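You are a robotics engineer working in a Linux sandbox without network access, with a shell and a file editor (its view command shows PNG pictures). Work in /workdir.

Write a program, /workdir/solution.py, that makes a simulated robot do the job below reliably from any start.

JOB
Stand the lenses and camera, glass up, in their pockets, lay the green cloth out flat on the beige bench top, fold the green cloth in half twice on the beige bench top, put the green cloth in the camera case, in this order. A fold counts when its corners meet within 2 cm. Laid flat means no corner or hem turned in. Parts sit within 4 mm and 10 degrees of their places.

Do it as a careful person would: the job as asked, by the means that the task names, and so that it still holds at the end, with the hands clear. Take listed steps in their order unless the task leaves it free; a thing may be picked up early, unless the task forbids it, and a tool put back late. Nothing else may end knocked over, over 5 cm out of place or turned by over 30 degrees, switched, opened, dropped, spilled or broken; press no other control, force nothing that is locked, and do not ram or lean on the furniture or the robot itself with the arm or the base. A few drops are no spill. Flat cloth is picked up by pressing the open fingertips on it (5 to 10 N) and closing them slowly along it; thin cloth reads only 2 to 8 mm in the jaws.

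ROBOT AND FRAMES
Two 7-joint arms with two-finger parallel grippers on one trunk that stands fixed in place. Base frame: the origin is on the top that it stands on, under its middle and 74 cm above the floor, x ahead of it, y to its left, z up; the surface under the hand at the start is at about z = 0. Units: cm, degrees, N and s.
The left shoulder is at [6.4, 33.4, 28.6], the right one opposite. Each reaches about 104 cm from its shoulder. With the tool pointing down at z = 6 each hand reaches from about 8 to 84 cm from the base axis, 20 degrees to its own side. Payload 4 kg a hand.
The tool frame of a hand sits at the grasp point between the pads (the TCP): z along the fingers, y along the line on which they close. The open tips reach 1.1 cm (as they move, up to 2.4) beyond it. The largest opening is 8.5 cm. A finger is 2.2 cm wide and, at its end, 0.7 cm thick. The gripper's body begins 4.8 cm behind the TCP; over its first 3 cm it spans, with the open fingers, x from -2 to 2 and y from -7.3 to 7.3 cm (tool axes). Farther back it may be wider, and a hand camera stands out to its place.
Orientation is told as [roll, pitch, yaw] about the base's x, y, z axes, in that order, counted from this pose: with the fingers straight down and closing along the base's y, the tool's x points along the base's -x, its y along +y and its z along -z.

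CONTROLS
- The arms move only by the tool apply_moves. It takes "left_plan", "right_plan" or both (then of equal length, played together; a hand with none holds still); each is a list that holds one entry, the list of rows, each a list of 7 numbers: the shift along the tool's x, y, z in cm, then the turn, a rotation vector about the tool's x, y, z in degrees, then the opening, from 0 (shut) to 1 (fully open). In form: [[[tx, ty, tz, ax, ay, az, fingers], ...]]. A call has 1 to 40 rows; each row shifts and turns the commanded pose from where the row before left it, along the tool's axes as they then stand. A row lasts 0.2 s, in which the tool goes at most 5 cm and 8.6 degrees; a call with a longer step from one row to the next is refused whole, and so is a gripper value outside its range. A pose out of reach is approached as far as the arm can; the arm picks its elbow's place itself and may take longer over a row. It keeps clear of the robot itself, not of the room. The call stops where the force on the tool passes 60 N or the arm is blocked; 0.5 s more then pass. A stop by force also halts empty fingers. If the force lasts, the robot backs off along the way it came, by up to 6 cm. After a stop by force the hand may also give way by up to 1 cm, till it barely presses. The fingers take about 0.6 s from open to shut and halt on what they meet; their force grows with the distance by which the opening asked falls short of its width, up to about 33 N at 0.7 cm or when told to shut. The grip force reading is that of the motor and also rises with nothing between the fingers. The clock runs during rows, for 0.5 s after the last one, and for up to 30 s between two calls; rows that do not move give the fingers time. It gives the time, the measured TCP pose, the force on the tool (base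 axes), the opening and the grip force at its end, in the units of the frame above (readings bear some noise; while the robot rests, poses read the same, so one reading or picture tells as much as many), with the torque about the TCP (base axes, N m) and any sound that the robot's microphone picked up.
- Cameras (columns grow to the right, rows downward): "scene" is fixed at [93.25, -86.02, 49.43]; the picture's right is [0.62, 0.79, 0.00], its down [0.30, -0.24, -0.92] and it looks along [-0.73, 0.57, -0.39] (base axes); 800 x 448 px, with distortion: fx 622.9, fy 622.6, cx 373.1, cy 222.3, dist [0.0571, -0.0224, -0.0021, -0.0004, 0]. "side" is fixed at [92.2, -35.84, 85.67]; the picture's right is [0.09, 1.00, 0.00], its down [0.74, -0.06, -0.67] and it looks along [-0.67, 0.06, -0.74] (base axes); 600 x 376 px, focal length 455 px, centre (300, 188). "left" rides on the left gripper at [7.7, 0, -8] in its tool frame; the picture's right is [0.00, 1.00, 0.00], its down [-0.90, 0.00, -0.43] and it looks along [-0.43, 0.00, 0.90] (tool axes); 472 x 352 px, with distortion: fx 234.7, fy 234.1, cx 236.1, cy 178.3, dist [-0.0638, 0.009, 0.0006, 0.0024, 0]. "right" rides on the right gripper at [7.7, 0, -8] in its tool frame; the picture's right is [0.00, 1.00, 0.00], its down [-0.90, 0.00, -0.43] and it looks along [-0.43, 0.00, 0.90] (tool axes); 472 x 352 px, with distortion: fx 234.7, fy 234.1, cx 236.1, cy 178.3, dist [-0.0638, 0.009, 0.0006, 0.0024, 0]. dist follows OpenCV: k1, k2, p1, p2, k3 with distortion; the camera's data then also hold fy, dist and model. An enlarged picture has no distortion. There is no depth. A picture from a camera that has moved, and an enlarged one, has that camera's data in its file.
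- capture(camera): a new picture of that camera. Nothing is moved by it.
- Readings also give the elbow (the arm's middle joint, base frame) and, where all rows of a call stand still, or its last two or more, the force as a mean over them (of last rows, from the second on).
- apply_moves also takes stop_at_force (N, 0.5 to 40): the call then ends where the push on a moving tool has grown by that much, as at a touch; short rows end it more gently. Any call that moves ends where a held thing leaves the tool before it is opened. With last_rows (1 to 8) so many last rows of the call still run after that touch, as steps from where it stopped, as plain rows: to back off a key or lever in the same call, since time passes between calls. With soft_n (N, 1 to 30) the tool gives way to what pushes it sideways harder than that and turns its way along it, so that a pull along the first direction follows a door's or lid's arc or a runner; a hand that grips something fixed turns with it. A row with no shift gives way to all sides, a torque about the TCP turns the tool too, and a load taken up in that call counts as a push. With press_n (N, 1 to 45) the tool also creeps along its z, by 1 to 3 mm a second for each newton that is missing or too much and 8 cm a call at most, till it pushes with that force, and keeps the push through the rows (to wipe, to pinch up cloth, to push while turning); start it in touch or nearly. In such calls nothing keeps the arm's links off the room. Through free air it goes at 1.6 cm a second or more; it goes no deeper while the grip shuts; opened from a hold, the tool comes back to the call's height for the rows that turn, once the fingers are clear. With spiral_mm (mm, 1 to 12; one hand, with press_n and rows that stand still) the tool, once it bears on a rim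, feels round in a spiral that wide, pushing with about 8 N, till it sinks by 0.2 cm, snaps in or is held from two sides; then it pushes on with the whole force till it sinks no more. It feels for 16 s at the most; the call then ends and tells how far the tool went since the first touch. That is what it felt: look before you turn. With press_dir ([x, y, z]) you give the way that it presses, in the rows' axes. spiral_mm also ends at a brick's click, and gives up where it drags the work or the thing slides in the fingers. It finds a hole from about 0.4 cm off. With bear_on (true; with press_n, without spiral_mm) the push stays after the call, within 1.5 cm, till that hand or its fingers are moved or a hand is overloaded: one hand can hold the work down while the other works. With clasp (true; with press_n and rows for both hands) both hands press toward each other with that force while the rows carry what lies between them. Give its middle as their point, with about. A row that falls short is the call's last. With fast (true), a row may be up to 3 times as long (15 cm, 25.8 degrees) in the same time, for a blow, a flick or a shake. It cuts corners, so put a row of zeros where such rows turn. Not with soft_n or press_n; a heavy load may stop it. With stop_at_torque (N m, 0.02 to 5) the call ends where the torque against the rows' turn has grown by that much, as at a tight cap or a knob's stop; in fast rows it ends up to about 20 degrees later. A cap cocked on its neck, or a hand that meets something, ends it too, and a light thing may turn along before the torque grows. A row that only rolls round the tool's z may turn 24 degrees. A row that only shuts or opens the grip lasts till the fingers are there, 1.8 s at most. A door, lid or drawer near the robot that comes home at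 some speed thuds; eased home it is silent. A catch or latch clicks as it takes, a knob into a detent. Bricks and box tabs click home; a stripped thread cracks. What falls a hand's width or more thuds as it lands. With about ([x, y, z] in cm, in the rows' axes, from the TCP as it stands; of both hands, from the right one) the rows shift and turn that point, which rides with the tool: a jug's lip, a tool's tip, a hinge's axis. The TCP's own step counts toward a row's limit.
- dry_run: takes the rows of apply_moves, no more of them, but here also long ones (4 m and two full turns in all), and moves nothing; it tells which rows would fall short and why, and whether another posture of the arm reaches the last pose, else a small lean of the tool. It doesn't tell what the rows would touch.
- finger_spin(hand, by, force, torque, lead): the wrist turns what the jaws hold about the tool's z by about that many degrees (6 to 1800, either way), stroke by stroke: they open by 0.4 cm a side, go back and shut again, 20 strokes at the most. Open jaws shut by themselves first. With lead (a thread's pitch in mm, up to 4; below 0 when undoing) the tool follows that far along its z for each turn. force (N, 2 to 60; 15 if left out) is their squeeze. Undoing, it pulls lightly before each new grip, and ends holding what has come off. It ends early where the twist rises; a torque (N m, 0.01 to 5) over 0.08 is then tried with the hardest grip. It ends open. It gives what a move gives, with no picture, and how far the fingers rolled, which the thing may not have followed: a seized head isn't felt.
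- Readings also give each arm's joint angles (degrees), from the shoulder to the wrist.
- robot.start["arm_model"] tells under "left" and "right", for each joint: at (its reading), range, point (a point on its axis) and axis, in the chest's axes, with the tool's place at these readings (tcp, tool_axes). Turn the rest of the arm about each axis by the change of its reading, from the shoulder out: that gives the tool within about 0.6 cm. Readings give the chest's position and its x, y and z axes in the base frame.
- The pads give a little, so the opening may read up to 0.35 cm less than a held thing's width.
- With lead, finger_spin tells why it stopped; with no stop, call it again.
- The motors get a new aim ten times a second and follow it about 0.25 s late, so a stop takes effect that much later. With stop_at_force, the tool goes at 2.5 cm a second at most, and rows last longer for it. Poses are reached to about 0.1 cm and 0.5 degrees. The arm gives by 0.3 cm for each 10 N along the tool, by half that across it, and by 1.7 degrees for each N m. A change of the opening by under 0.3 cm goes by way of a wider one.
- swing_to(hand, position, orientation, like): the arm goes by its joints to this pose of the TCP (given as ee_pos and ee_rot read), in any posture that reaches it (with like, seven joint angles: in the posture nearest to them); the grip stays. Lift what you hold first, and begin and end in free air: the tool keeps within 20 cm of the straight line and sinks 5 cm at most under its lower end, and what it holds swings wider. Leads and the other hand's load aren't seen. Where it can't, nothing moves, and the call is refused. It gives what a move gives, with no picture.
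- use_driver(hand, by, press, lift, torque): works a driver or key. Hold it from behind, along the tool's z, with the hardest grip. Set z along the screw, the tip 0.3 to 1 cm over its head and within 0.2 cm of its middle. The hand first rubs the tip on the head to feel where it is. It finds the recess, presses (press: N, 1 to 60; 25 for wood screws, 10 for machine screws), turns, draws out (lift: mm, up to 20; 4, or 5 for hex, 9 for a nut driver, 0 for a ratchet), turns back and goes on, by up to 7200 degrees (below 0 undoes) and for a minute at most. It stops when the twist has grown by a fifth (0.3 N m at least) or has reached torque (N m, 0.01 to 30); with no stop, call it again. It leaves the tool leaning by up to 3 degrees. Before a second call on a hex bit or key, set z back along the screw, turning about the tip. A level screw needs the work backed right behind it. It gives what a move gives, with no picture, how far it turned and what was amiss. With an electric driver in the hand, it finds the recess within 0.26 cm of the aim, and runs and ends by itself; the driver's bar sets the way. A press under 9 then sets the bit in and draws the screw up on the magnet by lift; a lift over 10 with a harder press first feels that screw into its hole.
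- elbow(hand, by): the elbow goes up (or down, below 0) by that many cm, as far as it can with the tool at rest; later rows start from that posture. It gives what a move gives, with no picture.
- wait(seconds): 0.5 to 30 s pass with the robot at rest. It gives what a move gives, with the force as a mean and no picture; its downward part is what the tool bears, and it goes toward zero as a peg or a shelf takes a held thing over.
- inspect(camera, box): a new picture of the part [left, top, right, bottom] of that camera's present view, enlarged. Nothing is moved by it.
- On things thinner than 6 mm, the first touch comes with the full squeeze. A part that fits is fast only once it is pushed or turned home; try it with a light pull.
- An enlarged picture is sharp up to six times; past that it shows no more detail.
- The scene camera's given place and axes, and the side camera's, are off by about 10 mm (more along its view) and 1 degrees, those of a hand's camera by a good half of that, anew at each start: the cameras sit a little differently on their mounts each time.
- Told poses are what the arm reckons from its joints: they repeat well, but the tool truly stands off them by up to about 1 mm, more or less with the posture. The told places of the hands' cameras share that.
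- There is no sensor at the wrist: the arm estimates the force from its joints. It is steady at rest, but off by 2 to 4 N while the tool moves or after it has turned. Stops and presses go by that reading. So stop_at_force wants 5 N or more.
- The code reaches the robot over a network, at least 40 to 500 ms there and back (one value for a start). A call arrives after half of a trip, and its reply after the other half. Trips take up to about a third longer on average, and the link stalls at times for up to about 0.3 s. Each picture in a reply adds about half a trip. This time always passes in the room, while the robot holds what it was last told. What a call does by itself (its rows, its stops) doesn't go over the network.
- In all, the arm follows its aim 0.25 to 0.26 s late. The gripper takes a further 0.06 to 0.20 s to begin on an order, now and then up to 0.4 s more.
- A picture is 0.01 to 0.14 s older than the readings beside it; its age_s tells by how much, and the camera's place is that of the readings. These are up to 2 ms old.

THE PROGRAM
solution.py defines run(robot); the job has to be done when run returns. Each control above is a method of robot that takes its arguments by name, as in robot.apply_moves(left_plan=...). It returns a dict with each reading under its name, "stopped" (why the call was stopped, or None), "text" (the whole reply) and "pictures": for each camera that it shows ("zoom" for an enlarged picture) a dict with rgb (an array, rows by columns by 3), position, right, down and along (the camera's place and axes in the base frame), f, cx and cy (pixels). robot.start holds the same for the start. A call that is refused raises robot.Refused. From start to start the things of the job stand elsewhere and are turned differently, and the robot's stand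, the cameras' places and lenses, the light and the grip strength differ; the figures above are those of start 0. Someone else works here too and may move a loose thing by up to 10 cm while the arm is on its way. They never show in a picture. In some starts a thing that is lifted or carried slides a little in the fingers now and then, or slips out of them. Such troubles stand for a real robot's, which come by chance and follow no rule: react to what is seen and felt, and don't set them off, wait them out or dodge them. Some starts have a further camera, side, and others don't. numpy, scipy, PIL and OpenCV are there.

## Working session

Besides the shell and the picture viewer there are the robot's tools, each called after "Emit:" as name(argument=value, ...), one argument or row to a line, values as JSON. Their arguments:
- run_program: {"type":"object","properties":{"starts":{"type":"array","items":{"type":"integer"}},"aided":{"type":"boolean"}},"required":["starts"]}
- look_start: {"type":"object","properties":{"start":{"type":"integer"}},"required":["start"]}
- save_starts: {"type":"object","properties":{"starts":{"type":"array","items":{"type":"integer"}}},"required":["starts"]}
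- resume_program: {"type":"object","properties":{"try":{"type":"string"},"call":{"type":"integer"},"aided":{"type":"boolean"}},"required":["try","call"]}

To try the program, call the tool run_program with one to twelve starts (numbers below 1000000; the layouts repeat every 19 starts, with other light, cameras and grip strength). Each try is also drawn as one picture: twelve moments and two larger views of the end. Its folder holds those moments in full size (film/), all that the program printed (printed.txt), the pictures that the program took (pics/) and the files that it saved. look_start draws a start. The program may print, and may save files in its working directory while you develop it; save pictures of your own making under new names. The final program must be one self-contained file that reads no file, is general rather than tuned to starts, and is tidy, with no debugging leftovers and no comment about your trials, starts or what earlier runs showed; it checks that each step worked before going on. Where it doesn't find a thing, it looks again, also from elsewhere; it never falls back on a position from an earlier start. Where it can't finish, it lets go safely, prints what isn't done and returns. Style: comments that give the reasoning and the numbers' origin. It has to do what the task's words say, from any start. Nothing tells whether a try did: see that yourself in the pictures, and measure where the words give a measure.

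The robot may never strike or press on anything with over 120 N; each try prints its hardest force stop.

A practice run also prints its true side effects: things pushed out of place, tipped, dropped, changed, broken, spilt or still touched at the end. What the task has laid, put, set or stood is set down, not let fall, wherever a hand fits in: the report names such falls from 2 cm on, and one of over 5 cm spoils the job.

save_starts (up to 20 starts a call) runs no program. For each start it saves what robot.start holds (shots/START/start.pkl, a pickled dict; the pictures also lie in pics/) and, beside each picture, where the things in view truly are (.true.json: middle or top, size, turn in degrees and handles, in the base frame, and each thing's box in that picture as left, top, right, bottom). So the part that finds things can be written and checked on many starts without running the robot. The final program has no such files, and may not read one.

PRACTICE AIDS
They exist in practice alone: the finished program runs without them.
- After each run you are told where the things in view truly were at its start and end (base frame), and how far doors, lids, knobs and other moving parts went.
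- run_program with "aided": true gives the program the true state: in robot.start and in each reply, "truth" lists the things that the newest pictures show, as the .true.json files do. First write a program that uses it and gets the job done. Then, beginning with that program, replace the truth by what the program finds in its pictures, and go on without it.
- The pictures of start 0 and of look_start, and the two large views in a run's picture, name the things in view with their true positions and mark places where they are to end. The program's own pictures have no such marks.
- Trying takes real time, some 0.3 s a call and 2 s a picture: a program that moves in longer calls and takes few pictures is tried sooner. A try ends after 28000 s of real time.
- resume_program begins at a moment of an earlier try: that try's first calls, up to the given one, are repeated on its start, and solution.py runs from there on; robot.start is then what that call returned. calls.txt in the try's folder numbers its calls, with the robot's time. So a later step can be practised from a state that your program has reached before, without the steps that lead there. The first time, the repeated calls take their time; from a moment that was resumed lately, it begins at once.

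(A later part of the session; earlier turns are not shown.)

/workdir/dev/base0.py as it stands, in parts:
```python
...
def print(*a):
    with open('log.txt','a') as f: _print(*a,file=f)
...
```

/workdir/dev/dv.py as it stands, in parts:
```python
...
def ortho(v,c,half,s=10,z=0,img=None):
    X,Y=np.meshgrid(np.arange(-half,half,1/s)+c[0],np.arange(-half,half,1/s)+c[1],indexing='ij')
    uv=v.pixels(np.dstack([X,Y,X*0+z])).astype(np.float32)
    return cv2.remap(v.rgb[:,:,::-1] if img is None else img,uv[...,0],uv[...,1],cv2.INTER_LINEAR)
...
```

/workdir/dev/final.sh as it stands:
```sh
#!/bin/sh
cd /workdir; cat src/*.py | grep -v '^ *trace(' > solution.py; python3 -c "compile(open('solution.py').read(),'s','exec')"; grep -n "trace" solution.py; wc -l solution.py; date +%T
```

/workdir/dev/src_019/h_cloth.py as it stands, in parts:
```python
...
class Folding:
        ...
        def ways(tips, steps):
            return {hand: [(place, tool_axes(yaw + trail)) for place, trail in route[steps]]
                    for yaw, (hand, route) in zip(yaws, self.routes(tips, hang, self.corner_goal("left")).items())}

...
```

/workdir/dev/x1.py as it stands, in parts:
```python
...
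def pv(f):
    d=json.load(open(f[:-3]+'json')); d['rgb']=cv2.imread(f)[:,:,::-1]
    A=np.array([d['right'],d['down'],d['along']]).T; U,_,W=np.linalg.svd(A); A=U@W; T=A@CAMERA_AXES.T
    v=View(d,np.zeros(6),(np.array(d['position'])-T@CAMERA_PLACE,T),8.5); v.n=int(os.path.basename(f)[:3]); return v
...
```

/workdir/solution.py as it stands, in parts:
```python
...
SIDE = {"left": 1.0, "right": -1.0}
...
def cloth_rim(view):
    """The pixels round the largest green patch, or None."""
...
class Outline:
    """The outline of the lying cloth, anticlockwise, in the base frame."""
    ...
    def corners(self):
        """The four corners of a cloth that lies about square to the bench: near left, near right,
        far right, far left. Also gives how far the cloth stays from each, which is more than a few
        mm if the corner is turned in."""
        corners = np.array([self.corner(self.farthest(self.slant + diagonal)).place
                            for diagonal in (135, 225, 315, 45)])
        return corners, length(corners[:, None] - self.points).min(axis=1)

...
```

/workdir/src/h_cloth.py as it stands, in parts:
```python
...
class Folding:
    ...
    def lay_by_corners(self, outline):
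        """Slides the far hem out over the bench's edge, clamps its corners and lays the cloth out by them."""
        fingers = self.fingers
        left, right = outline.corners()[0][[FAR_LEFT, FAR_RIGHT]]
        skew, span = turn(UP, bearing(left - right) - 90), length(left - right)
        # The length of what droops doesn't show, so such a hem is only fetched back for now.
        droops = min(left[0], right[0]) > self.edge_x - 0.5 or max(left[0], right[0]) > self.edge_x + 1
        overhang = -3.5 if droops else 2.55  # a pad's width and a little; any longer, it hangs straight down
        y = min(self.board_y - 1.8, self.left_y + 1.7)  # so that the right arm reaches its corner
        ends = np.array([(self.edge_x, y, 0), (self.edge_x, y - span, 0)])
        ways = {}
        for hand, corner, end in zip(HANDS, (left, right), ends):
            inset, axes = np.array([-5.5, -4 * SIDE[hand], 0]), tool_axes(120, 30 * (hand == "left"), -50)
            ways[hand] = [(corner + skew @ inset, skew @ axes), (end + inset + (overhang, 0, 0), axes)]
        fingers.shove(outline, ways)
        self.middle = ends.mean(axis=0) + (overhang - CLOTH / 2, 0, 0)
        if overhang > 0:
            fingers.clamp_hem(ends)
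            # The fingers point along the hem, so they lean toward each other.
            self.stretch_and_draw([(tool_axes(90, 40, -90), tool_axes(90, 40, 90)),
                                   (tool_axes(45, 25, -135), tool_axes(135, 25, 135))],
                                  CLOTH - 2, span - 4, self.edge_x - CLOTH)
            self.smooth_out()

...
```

```bash
cd /workdir/runs; grep -h "^clamp\|clamp " 027_start*/printed.txt | head -120; cat ../dev/x1.py
```

```text
# survey pictures of unaided runs, from above
from dv import *
import json
def pv(f):
    d=json.load(open(f[:-3]+'json')); d['rgb']=cv2.imread(f)[:,:,::-1]
    A=np.array([d['right'],d['down'],d['along']]).T; U,_,W=np.linalg.svd(A); A=U@W; T=A@CAMERA_AXES.T
    v=View(d,np.zeros(6),(np.array(d['position'])-T@CAMERA_PLACE,T),8.5); v.n=int(os.path.basename(f)[:3]); return v
def surveys(run,s,zmin=27):
    fs=sorted(glob.glob(f'/workdir/runs/{run}_start{s}/pics/*_right.png'))[1:]
    for f in fs:
        d=json.load(open(f[:-3]+'json'))
        if d['position'][2]<zmin: continue
        v=pv(f); r=cloth_rim(v)
        if r is not None:
            o=Outline(v,r)
            if not o.cut_off or o.area>300: yield v,o
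if __name__=='__main__':
    ims=[]
    for s in sys.argv[2:]:
        for v,o in surveys(sys.argv[1],s):
            c,g=o.corners(); im=ortho(v,(39,o.middle[1]),25,4.4)
            for k,t in enumerate((f'{s} #{v.n} z{v.eye[2]:.0f} A{o.area:.0f}',' '.join('%.1f'%x for x in g),' '.join('%.1f'%x for x in length(c-np.roll(c,-1,0))))): cv2.putText(im,t,(2,12+13*k+175*(k>0)),0,0.42,(0,0,255),1,cv2.LINE_AA)
            ims.append(im)
    ims+=[0*ims[0]]*(-len(ims)%8); cv2.imwrite('m.png',np.vstack([np.hstack(ims[k:k+8]) for k in range(0,len(ims),8)]))
```

```bash
cd /workdir/runs; grep -h -i "clamp" 027_start*/*.txt | head -120; ls 027_start186 | head -20; ls 028_start206/film
```

```text
CLAMP [ 57.2  -41.58   0.  ]
clamp right 0.16 24.2 [ 58.   -41.67   1.07]
CLAMPHEM [[57.20000000000017, -22.79956668831233, 0.0], [57.20000000000017, -57.9274571897558, 0.0]]
clamp left 0.16 23.7 [ 59.25 -25.14  -0.24]
clamp right 0.16 23.3 [ 59.43 -55.58  -0.29]
   zoom 2 clamp
   zoom 3 clamp
CLAMP [ 57.2  -36.49   0.  ]
clamp right 0.2 23.3 [ 58.08 -36.45   1.18]
CLAMP [ 57.2  -41.08   0.  ]
clamp right 0.36 17.0 [ 57.97 -41.09   1.14]
CLAMP [ 57.4  -41.51   0.  ]
clamp right 0.16 19.2 [ 58.2  -41.51   1.06]
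CLAMPHEM [[57.400000000000176, -22.78037742560559, 0.0], [57.400000000000176, -57.73436906664686, 0.0]]
clamp left 0.16 35.4 [ 59.57 -24.91  -0.27]
clamp right 0.0 29.3 [ 59.44 -55.63  -0.26]
   zoom 2 clamp
   zoom 3 clamp
CLAMP [ 57.4  -41.55   0.  ]
clamp right 0.15 31.0 [ 58.21 -41.52   1.11]
CLAMPHEM [[57.400000000000176, -22.84822240886965, 0.0], [57.400000000000176, -58.30215027935775, 0.0]]
clamp left 0.15 30.9 [ 59.5  -25.02  -0.34]
clamp right 0.15 31.4 [ 59.55 -56.19  -0.37]
   zoom 2 clamp
   zoom 3 clamp
CLAMP [ 57.4  -36.93   0.  ]
clamp right 0.19 30.8 [ 58.19 -36.92   1.23]
CLAMP [ 57.4  -40.37   0.  ]
clamp right 0.31 25.2 [ 58.17 -40.42   1.19]
CLAMP [ 57.4  -34.43   0.  ]
clamp right 0.15 26.4 [ 58.21 -34.44   1.09]
CLAMPHEM [[57.400000000000176, -15.3, 0.0], [57.400000000000176, -50.89446834877171, 0.0]]
clamp left 0.15 39.8 [ 59.39 -17.66  -0.24]
clamp right 0.15 40.3 [ 59.61 -48.46  -0.29]
   zoom 2 clamp
   zoom 3 clamp
CLAMP [ 57.4  -29.45   0.  ]
clamp right 0.18 27.6 [ 58.16 -29.42   1.15]
CLAMP [ 57.4  -34.71   0.  ]
clamp right 0.33 27.2 [ 58.19 -34.76   1.25]
CLAMP [ 57.4  -41.64   0.  ]
clamp right 0.15 24.1 [ 58.2  -41.75   1.15]
CLAMPHEM [[57.400000000000176, -22.803497732721382, 0.0], [57.400000000000176, -58.02876026108043, 0.0]]
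clamp left 0.15 24.0 [ 59.42 -25.07  -0.22]
clamp right 0.15 23.9 [ 59.46 -55.77  -0.39]
   zoom 2 clamp
   zoom 3 clamp
CLAMP [ 57.4  -36.63   0.  ]
clamp right 0.19 23.8 [ 58.26 -36.71   1.3 ]
CLAMP [ 57.4  -40.82   0.  ]
clamp right 0.31 23.9 [ 58.28 -40.86   1.2 ]
CLAMP [ 57.4  -41.11   0.  ]
clamp right 0.14 39.7 [ 58.21 -41.15   1.12]
CLAMP [ 57.4  -41.28   0.  ]
clamp right 0.14 26.6 [ 58.28 -41.39   1.06]
CLAMP [ 57.2  -41.07   0.  ]
clamp right 0.15 19.8 [ 57.96 -41.1    1.2 ]
CLAMPHEM [[57.20000000000017, -22.82294471905163, 0.0], [57.20000000000017, -58.16575407394397, 0.0]]
clamp left 0.15 33.6 [ 59.27 -25.2   -0.21]
clamp right 0.15 33.4 [ 59.38 -55.72  -0.11]
   zoom 2 clamp
   zoom 3 clamp
CLAMP [ 57.2  -37.55   0.  ]
clamp right 0.18 34.2 [ 58.02 -37.59   1.18]
CLAMP [ 57.2  -40.11   0.  ]
clamp right 0.33 34.1 [ 58.06 -40.13   1.13]
CLAMP [ 57.2  -35.81   0.  ]
clamp right 0.16 29.7 [ 57.98 -35.78   1.09]
CLAMPHEM [[57.20000000000017, -15.3, 0.0], [57.20000000000017, -50.62937870607921, 0.0]]
clamp left 0.16 29.5 [ 59.26 -17.72  -0.2 ]
clamp right 0.16 30.1 [ 59.31 -48.27  -0.25]
   zoom 2 clamp
   zoom 3 clamp
CLAMP [ 57.2  -29.75   0.  ]
clamp right 0.19 21.3 [ 58.01 -29.77   1.15]
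CLAMP [ 57.2  -39.33   0.  ]
clamp right 0.32 29.3 [ 57.97 -39.29   1.13]
CLAMP [ 57.4  -41.94   0.  ]
clamp right 0.21 29.6 [ 58.23 -41.94   1.04]
CLAMP [ 57.4  -40.01   0.  ]
clamp right 0.16 36.5 [ 58.2 -40.    1.1]
CLAMP [ 57.2  -41.06   0.  ]
clamp right 0.17 30.7 [ 58.07 -41.09   1.08]
CLAMPHEM [[57.20000000000017, -22.794941188421152, 0.0], [57.20000000000017, -58.417618155267235, 0.0]]
clamp left 0.17 30.8 [ 59.19 -24.98  -0.23]
clamp right 0.17 31.5 [ 59.34 -56.14  -0.24]
   zoom 2 clamp
   zoom 3 clamp
CLAMP [ 57.2  -37.03   0.  ]
clamp right 0.2 31.0 [ 57.95 -37.05   1.12]
CLAMP [ 57.2  -40.85   0.  ]
clamp right 0.31 31.1 [ 58.06 -40.8    1.2 ]
CLAMP [ 57.4  -41.01   0.  ]
clamp right 0.16 36.1 [ 58.19 -40.97   1.15]
CLAMPHEM [[57.400000000000176, -23.007031519122798, 0.0], [57.400000000000176, -58.643766254267625, 0.0]]
clamp left 0.16 35.8 [ 59.35 -25.29  -0.32]
clamp right 0.16 35.8 [ 59.5  -56.3   -0.34]
   zoom 2 clamp
   zoom 3 clamp
CLAMP [ 57.4  -36.39   0.  ]
clamp right 0.2 34.8 [ 58.22 -36.43   1.07]
CLAMP [ 57.4 -41.    0. ]
clamp right 0.32 25.2 [ 58.19 -41.     1.2 ]
CLAMP [ 57.4  -40.38   0.  ]
clamp right 0.16 19.6 [ 58.19 -40.41   1.21]
CLAMPHEM [[57.400000000000176, -15.3, 0.0], [57.400000000000176, -50.34166800615495, 0.0]]
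clamp left 0.16 19.6 [ 59.49 -17.47  -0.33]
clamp right 0.16 19.9 [ 59.5  -48.11  -0.26]
   zoom 2 clamp
   zoom 3 clamp
CLAMPHEM [[57.400000000000176, -15.3, 0.0], [57.400000000000176, -49.948934822127484, 0.0]]
clamp left 0.16 19.4 [ 59.51 -17.53  -0.25]
clamp right 0.16 19.1 [ 59.49 -47.8   -0.34]
   zoom 6 clamp
   zoom 7 clamp
calls.txt
film
film.png
log.txt
pics
printed.txt
solution.py
v001.png
v002.png
v003.png
v004.png
v005.png
v006.png
v007.png
v008.png
v009.png
v010.png
v011.png
v012.png
v013.png
00_0s.png
01_39s.png
02_81s.png
03_137s.png
04_195s.png
05_277s.png
06_351s.png
07_497s.png
08_696s.png
09_862s.png
10_1009s.png
11_1146s.png
```

```bash
cd /workdir/dev; python3 x1.py 028 199 206 204; python3 -c "
import cv2; print(cv2.imread('m.png').shape)"
```

```text
(1760, 1760, 3)
```

View /workdir/dev/m.png

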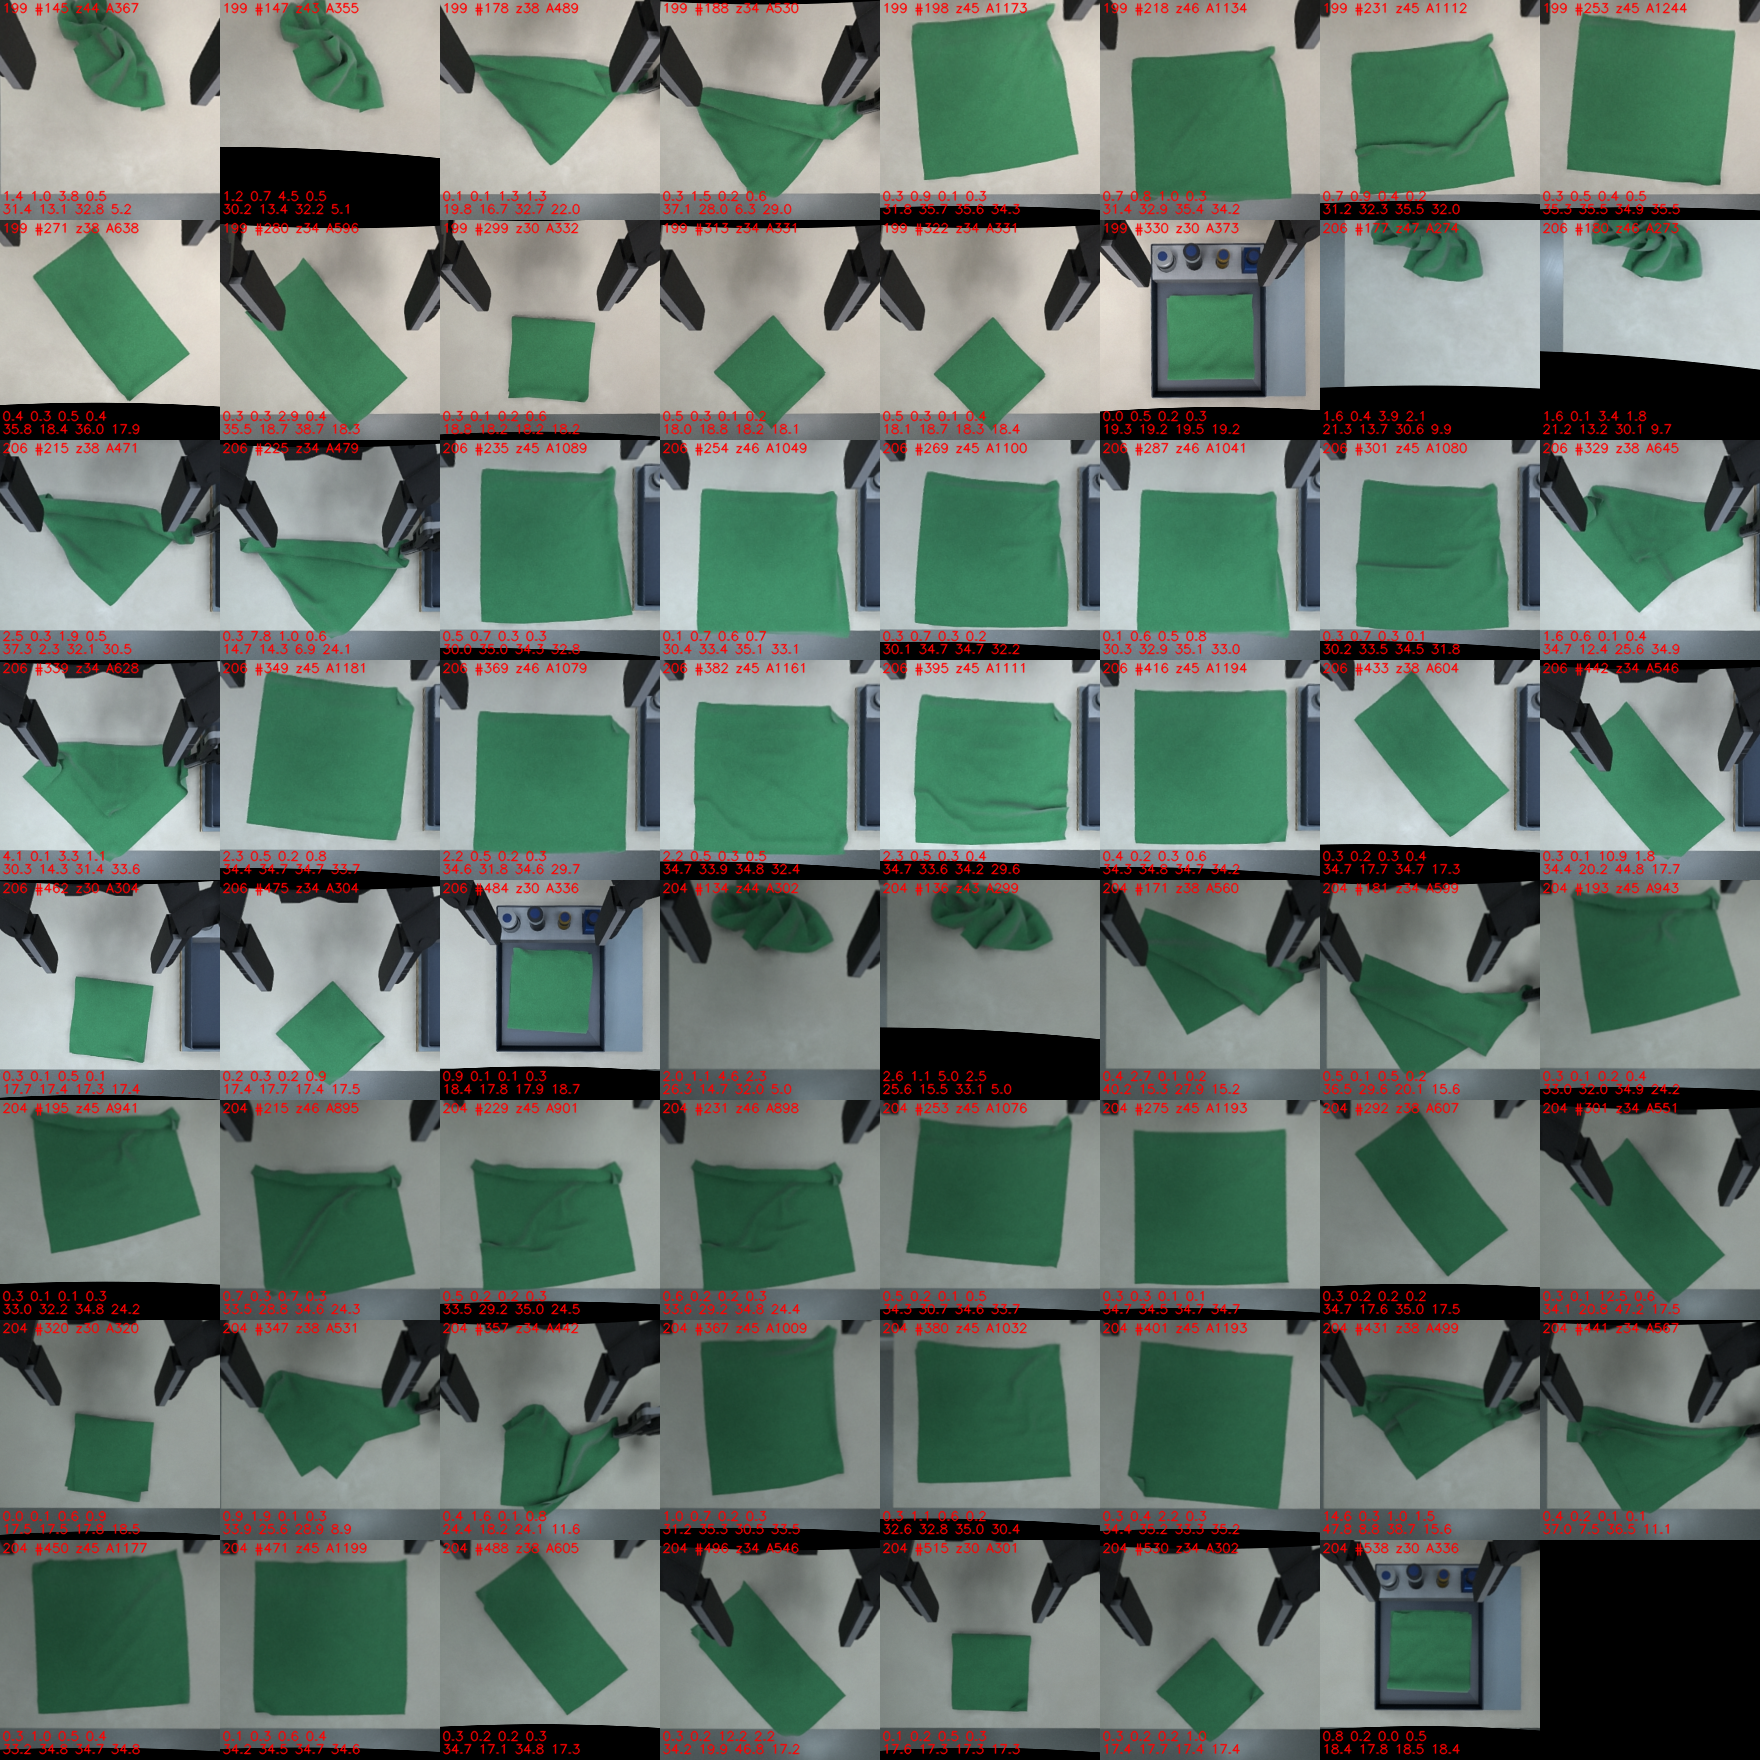

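```bash
cd /workdir/runs; ls 028_start206/pics | grep png | tr '\n' ' ' | cut -c1-3000; echo; sed -n 175,260p 028_start206/calls.txt | tr '\n' ';'
```

```text
000_left.png 000_right.png 000_scene.png 000_side.png 006_left.png 010_zoom.png 012_zoom.png 015_zoom.png 016_zoom.png 020_zoom.png 021_zoom.png 026_zoom.png 027_zoom.png 030_zoom.png 031_zoom.png 034_zoom.png 035_zoom.png 038_left.png 040_left.png 043_left.png 046_zoom.png 056_zoom.png 059_left.png 061_left.png 064_left.png 067_left.png 069_left.png 072_left.png 074_left.png 077_left.png 080_left.png 082_zoom.png 087_left.png 088_zoom.png 097_zoom.png 098_zoom.png 100_zoom.png 106_left.png 107_zoom.png 115_zoom.png 116_zoom.png 117_zoom.png 120_zoom.png 126_zoom.png 134_zoom.png 139_right.png 140_zoom.png 147_zoom.png 148_zoom.png 149_zoom.png 150_zoom.png 154_zoom.png 158_left.png 159_zoom.png 167_zoom.png 168_zoom.png 169_zoom.png 170_zoom.png 171_zoom.png 175_right.png 177_right.png 180_right.png 182_right.png 194_left.png 196_left.png 198_left.png 215_right.png 218_right.png 225_right.png 235_right.png 237_right.png 239_left.png 254_right.png 256_right.png 258_left.png 269_right.png 271_right.png 273_left.png 287_right.png 289_right.png 292_left.png 301_right.png 304_right.png 315_left.png 317_left.png 329_right.png 332_right.png 339_right.png 349_right.png 351_right.png 353_left.png 369_right.png 371_right.png 373_left.png 382_right.png 385_right.png 387_left.png 395_right.png 397_right.png 399_left.png 416_right.png 418_right.png 420_left.png 433_right.png 435_right.png 442_right.png 447_left.png 454_left.png 455_right.png 462_right.png 464_zoom.png 466_zoom.png 469_right.png 475_right.png 484_right.png 488_zoom.png 489_zoom.png 490_zoom.png 491_zoom.png 492_zoom.png 

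175 420.7 s apply_moves;176 422.4 s apply_moves;177 426.0 s apply_moves;178 426.3 s capture;179 427.7 s apply_moves;180 431.6 s apply_moves;181 431.9 s capture;182 433.9 s apply_moves;183 436.5 s apply_moves;184 439.1 s apply_moves;185 440.4 s apply_moves;186 444.0 s apply_moves;187 444.3 s capture;188 449.1 s apply_moves;189 454.8 s apply_moves;190 459.6 s apply_moves;191 463.4 s apply_moves;192 471.2 s apply_moves;193 474.5 s apply_moves;194 479.0 s apply_moves;195 482.6 s apply_moves;196 483.0 s capture;197 486.7 s apply_moves;198 487.1 s capture;199 490.9 s apply_moves;200 491.2 s capture;201 493.2 s apply_moves;202 495.2 s apply_moves;203 497.3 s apply_moves;204 499.1 s apply_moves;205 500.8 s apply_moves;206 505.4 s apply_moves;207 509.1 s apply_moves;208 514.2 s apply_moves;209 516.6 s apply_moves;210 519.4 s apply_moves;211 524.0 s apply_moves;212 530.6 s apply_moves;213 530.9 s capture;214 534.7 s apply_moves;215 535.1 s capture;216 539.8 s apply_moves;217 540.2 s capture;218 542.2 s apply_moves;219 544.2 s apply_moves;220 546.2 s apply_moves;221 548.6 s apply_moves;222 549.9 s apply_moves;223 551.9 s apply_moves;224 553.8 s apply_moves;225 557.4 s apply_moves;226 560.9 s apply_moves;227 561.2 s capture;228 565.0 s apply_moves;229 565.3 s capture;230 570.2 s apply_moves;231 570.5 s capture;232 572.5 s apply_moves;233 574.5 s apply_moves;234 576.5 s apply_moves;235 578.2 s apply_moves;236 579.8 s apply_moves;237 584.5 s apply_moves;238 588.1 s apply_moves;239 593.2 s apply_moves;240 595.3 s apply_moves;241 598.3 s apply_moves;242 602.9 s apply_moves;243 609.5 s apply_moves;244 609.9 s capture;245 613.6 s apply_moves;246 613.9 s capture;247 618.7 s apply_moves;248 619.0 s capture;249 621.0 s apply_moves;250 623.0 s apply_moves;251 625.0 s apply_moves;252 627.4 s apply_moves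;253 629.1 s apply_moves;254 631.1 s apply_moves;255 634.6 s apply_moves;256 638.2 s apply_moves;257 638.7 s capture;258 644.3 s apply_moves;259 645.8 s elbow;260 646.1 s capture;
```

```bash
cd /workdir; cmp solution.py dev/final_028.py && echo same; cd dev; cat > x2.py <<'E'
from x1 import *
ims=[]
for s,n in ((199,218),(206,254),(206,287),(206,369),(204,215)):
    v=pv(f'/workdir/runs/028_start{s}/pics/{n:03d}_right.png'); o=Outline(v,cloth_rim(v)); c,g=o.corners()
    print(s,n,np.round(c[:,:2],1).tolist(),np.round(v.eye,1))
    for k in (2,3):
        im=ortho(v,(57,c[k][1]),6,28); cv2.putText(im,f'{s} {n} {"RL"[k-2]}',(2,14),0,0.5,(0,0,255),1); ims.append(im)
cv2.imwrite('m.png',np.vstack([np.hstack(ims[0::2]),np.hstack(ims[1::2])]))
E
python3 x2.py
```

```text
same
199 218 [[25.3, -21.3], [27.0, -52.6], [59.8, -51.5], [59.1, -16.1]] [ 47.6 -33.   46.5]
206 254 [[26.2, -26.5], [24.8, -56.8], [58.2, -57.9], [59.1, -22.8]] [ 48.  -41.8  46.4]
206 287 [[26.3, -26.8], [25.1, -57.0], [58.0, -58.1], [59.1, -23.0]] [ 48.1 -42.   46.4]
206 369 [[28.0, -23.0], [25.7, -57.5], [57.5, -58.7], [57.7, -24.1]] [ 47.8 -42.   46.5]
204 215 [[29.4, -19.9], [29.4, -53.4], [58.1, -50.5], [53.4, -16.3]] [ 47.7 -33.1  46.4]
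```

View /workdir/dev/m.png

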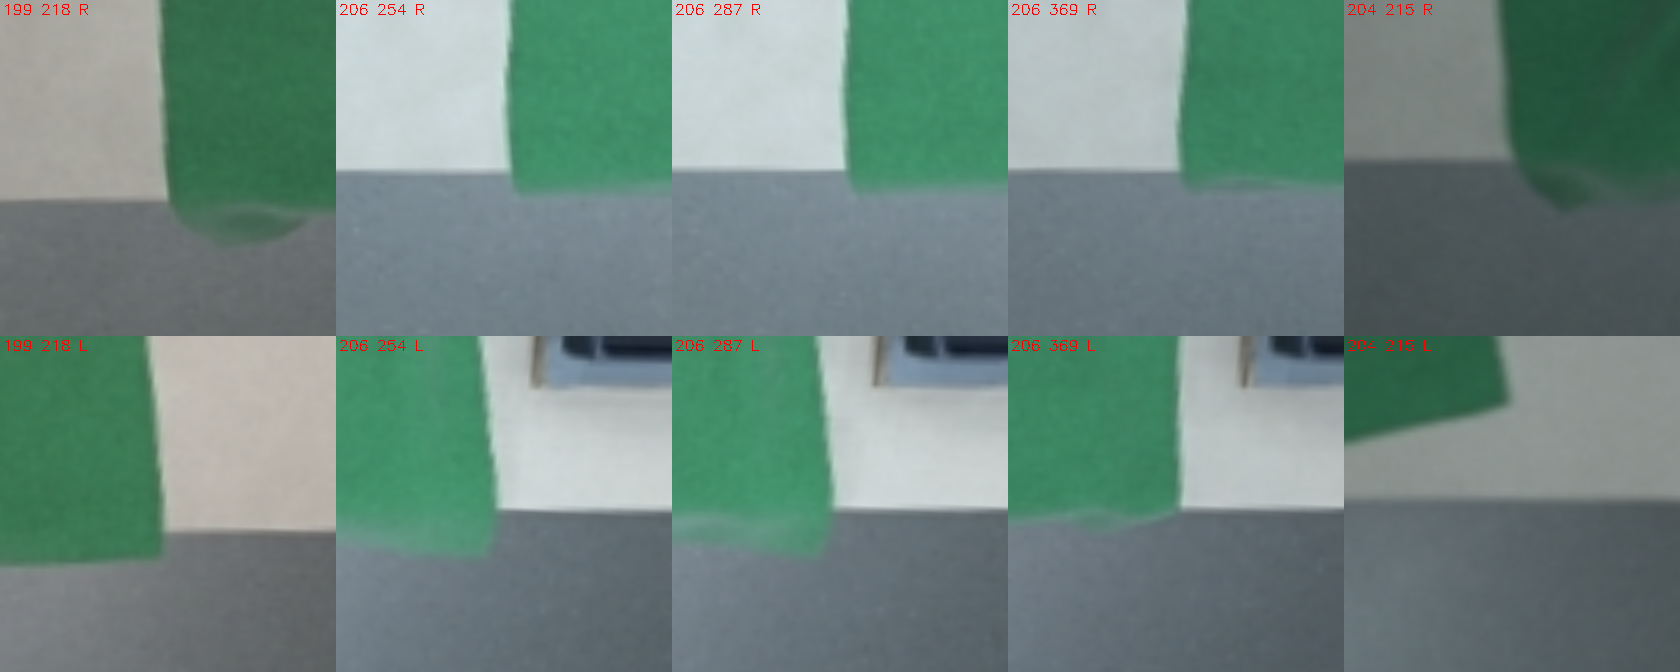

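```bash
cd /workdir/dev; python3 - <<'E'
p='/workdir/src/h_cloth.py'; s=open(p).read()
a="""            ways[hand] = [(corner + skew @ inset, skew @ axes), (end + inset + (overhang, 0, 0), axes)]
"""
b="""            out = overhang + 0.2 * SIDE[hand]  # the cloth lags about 0.4 cm more under the leaning left hand
            ways[hand] = [(corner + skew @ inset, skew @ axes), (end + inset + (out, 0, 0), axes)]
"""
assert s.count(a)==1; s=s.replace(a,b)
a="overhang = -3.5 if droops else 2.55  #"; assert s.count(a)==1; s=s.replace(a,"overhang = -3.5 if droops else 2.5  #")
s=s.replace("# the cloth lags about 0.4 cm more under the leaning left hand","# for the same way, the left corner comes out about 0.4 cm less")
open(p,'w').write(s)
E
grep -n "^SIDE" ../src/*.py; ./final.sh; diff final_028.py ../solution.py; python3 -m py_compile ../solution.py && cp ../solution.py final_029.py && cp -r ../src src_029
```

```text
../src/a_rig.py:20:SIDE = {"left": 1.0, "right": -1.0}
2191 solution.py
20:50:00
2034c2034
<         overhang = -3.5 if droops else 2.55  # a pad's width and a little; any longer, it hangs straight down
---
>         overhang = -3.5 if droops else 2.5  # a pad's width and a little; any longer, it hangs straight down
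2040c2040,2041
<             ways[hand] = [(corner + skew @ inset, skew @ axes), (end + inset + (overhang, 0, 0), axes)]
---
>             out = overhang + 0.2 * SIDE[hand]  # for the same way, the left corner comes out about 0.4 cm less
>             ways[hand] = [(corner + skew @ inset, skew @ axes), (end + inset + (out, 0, 0), axes)]
```

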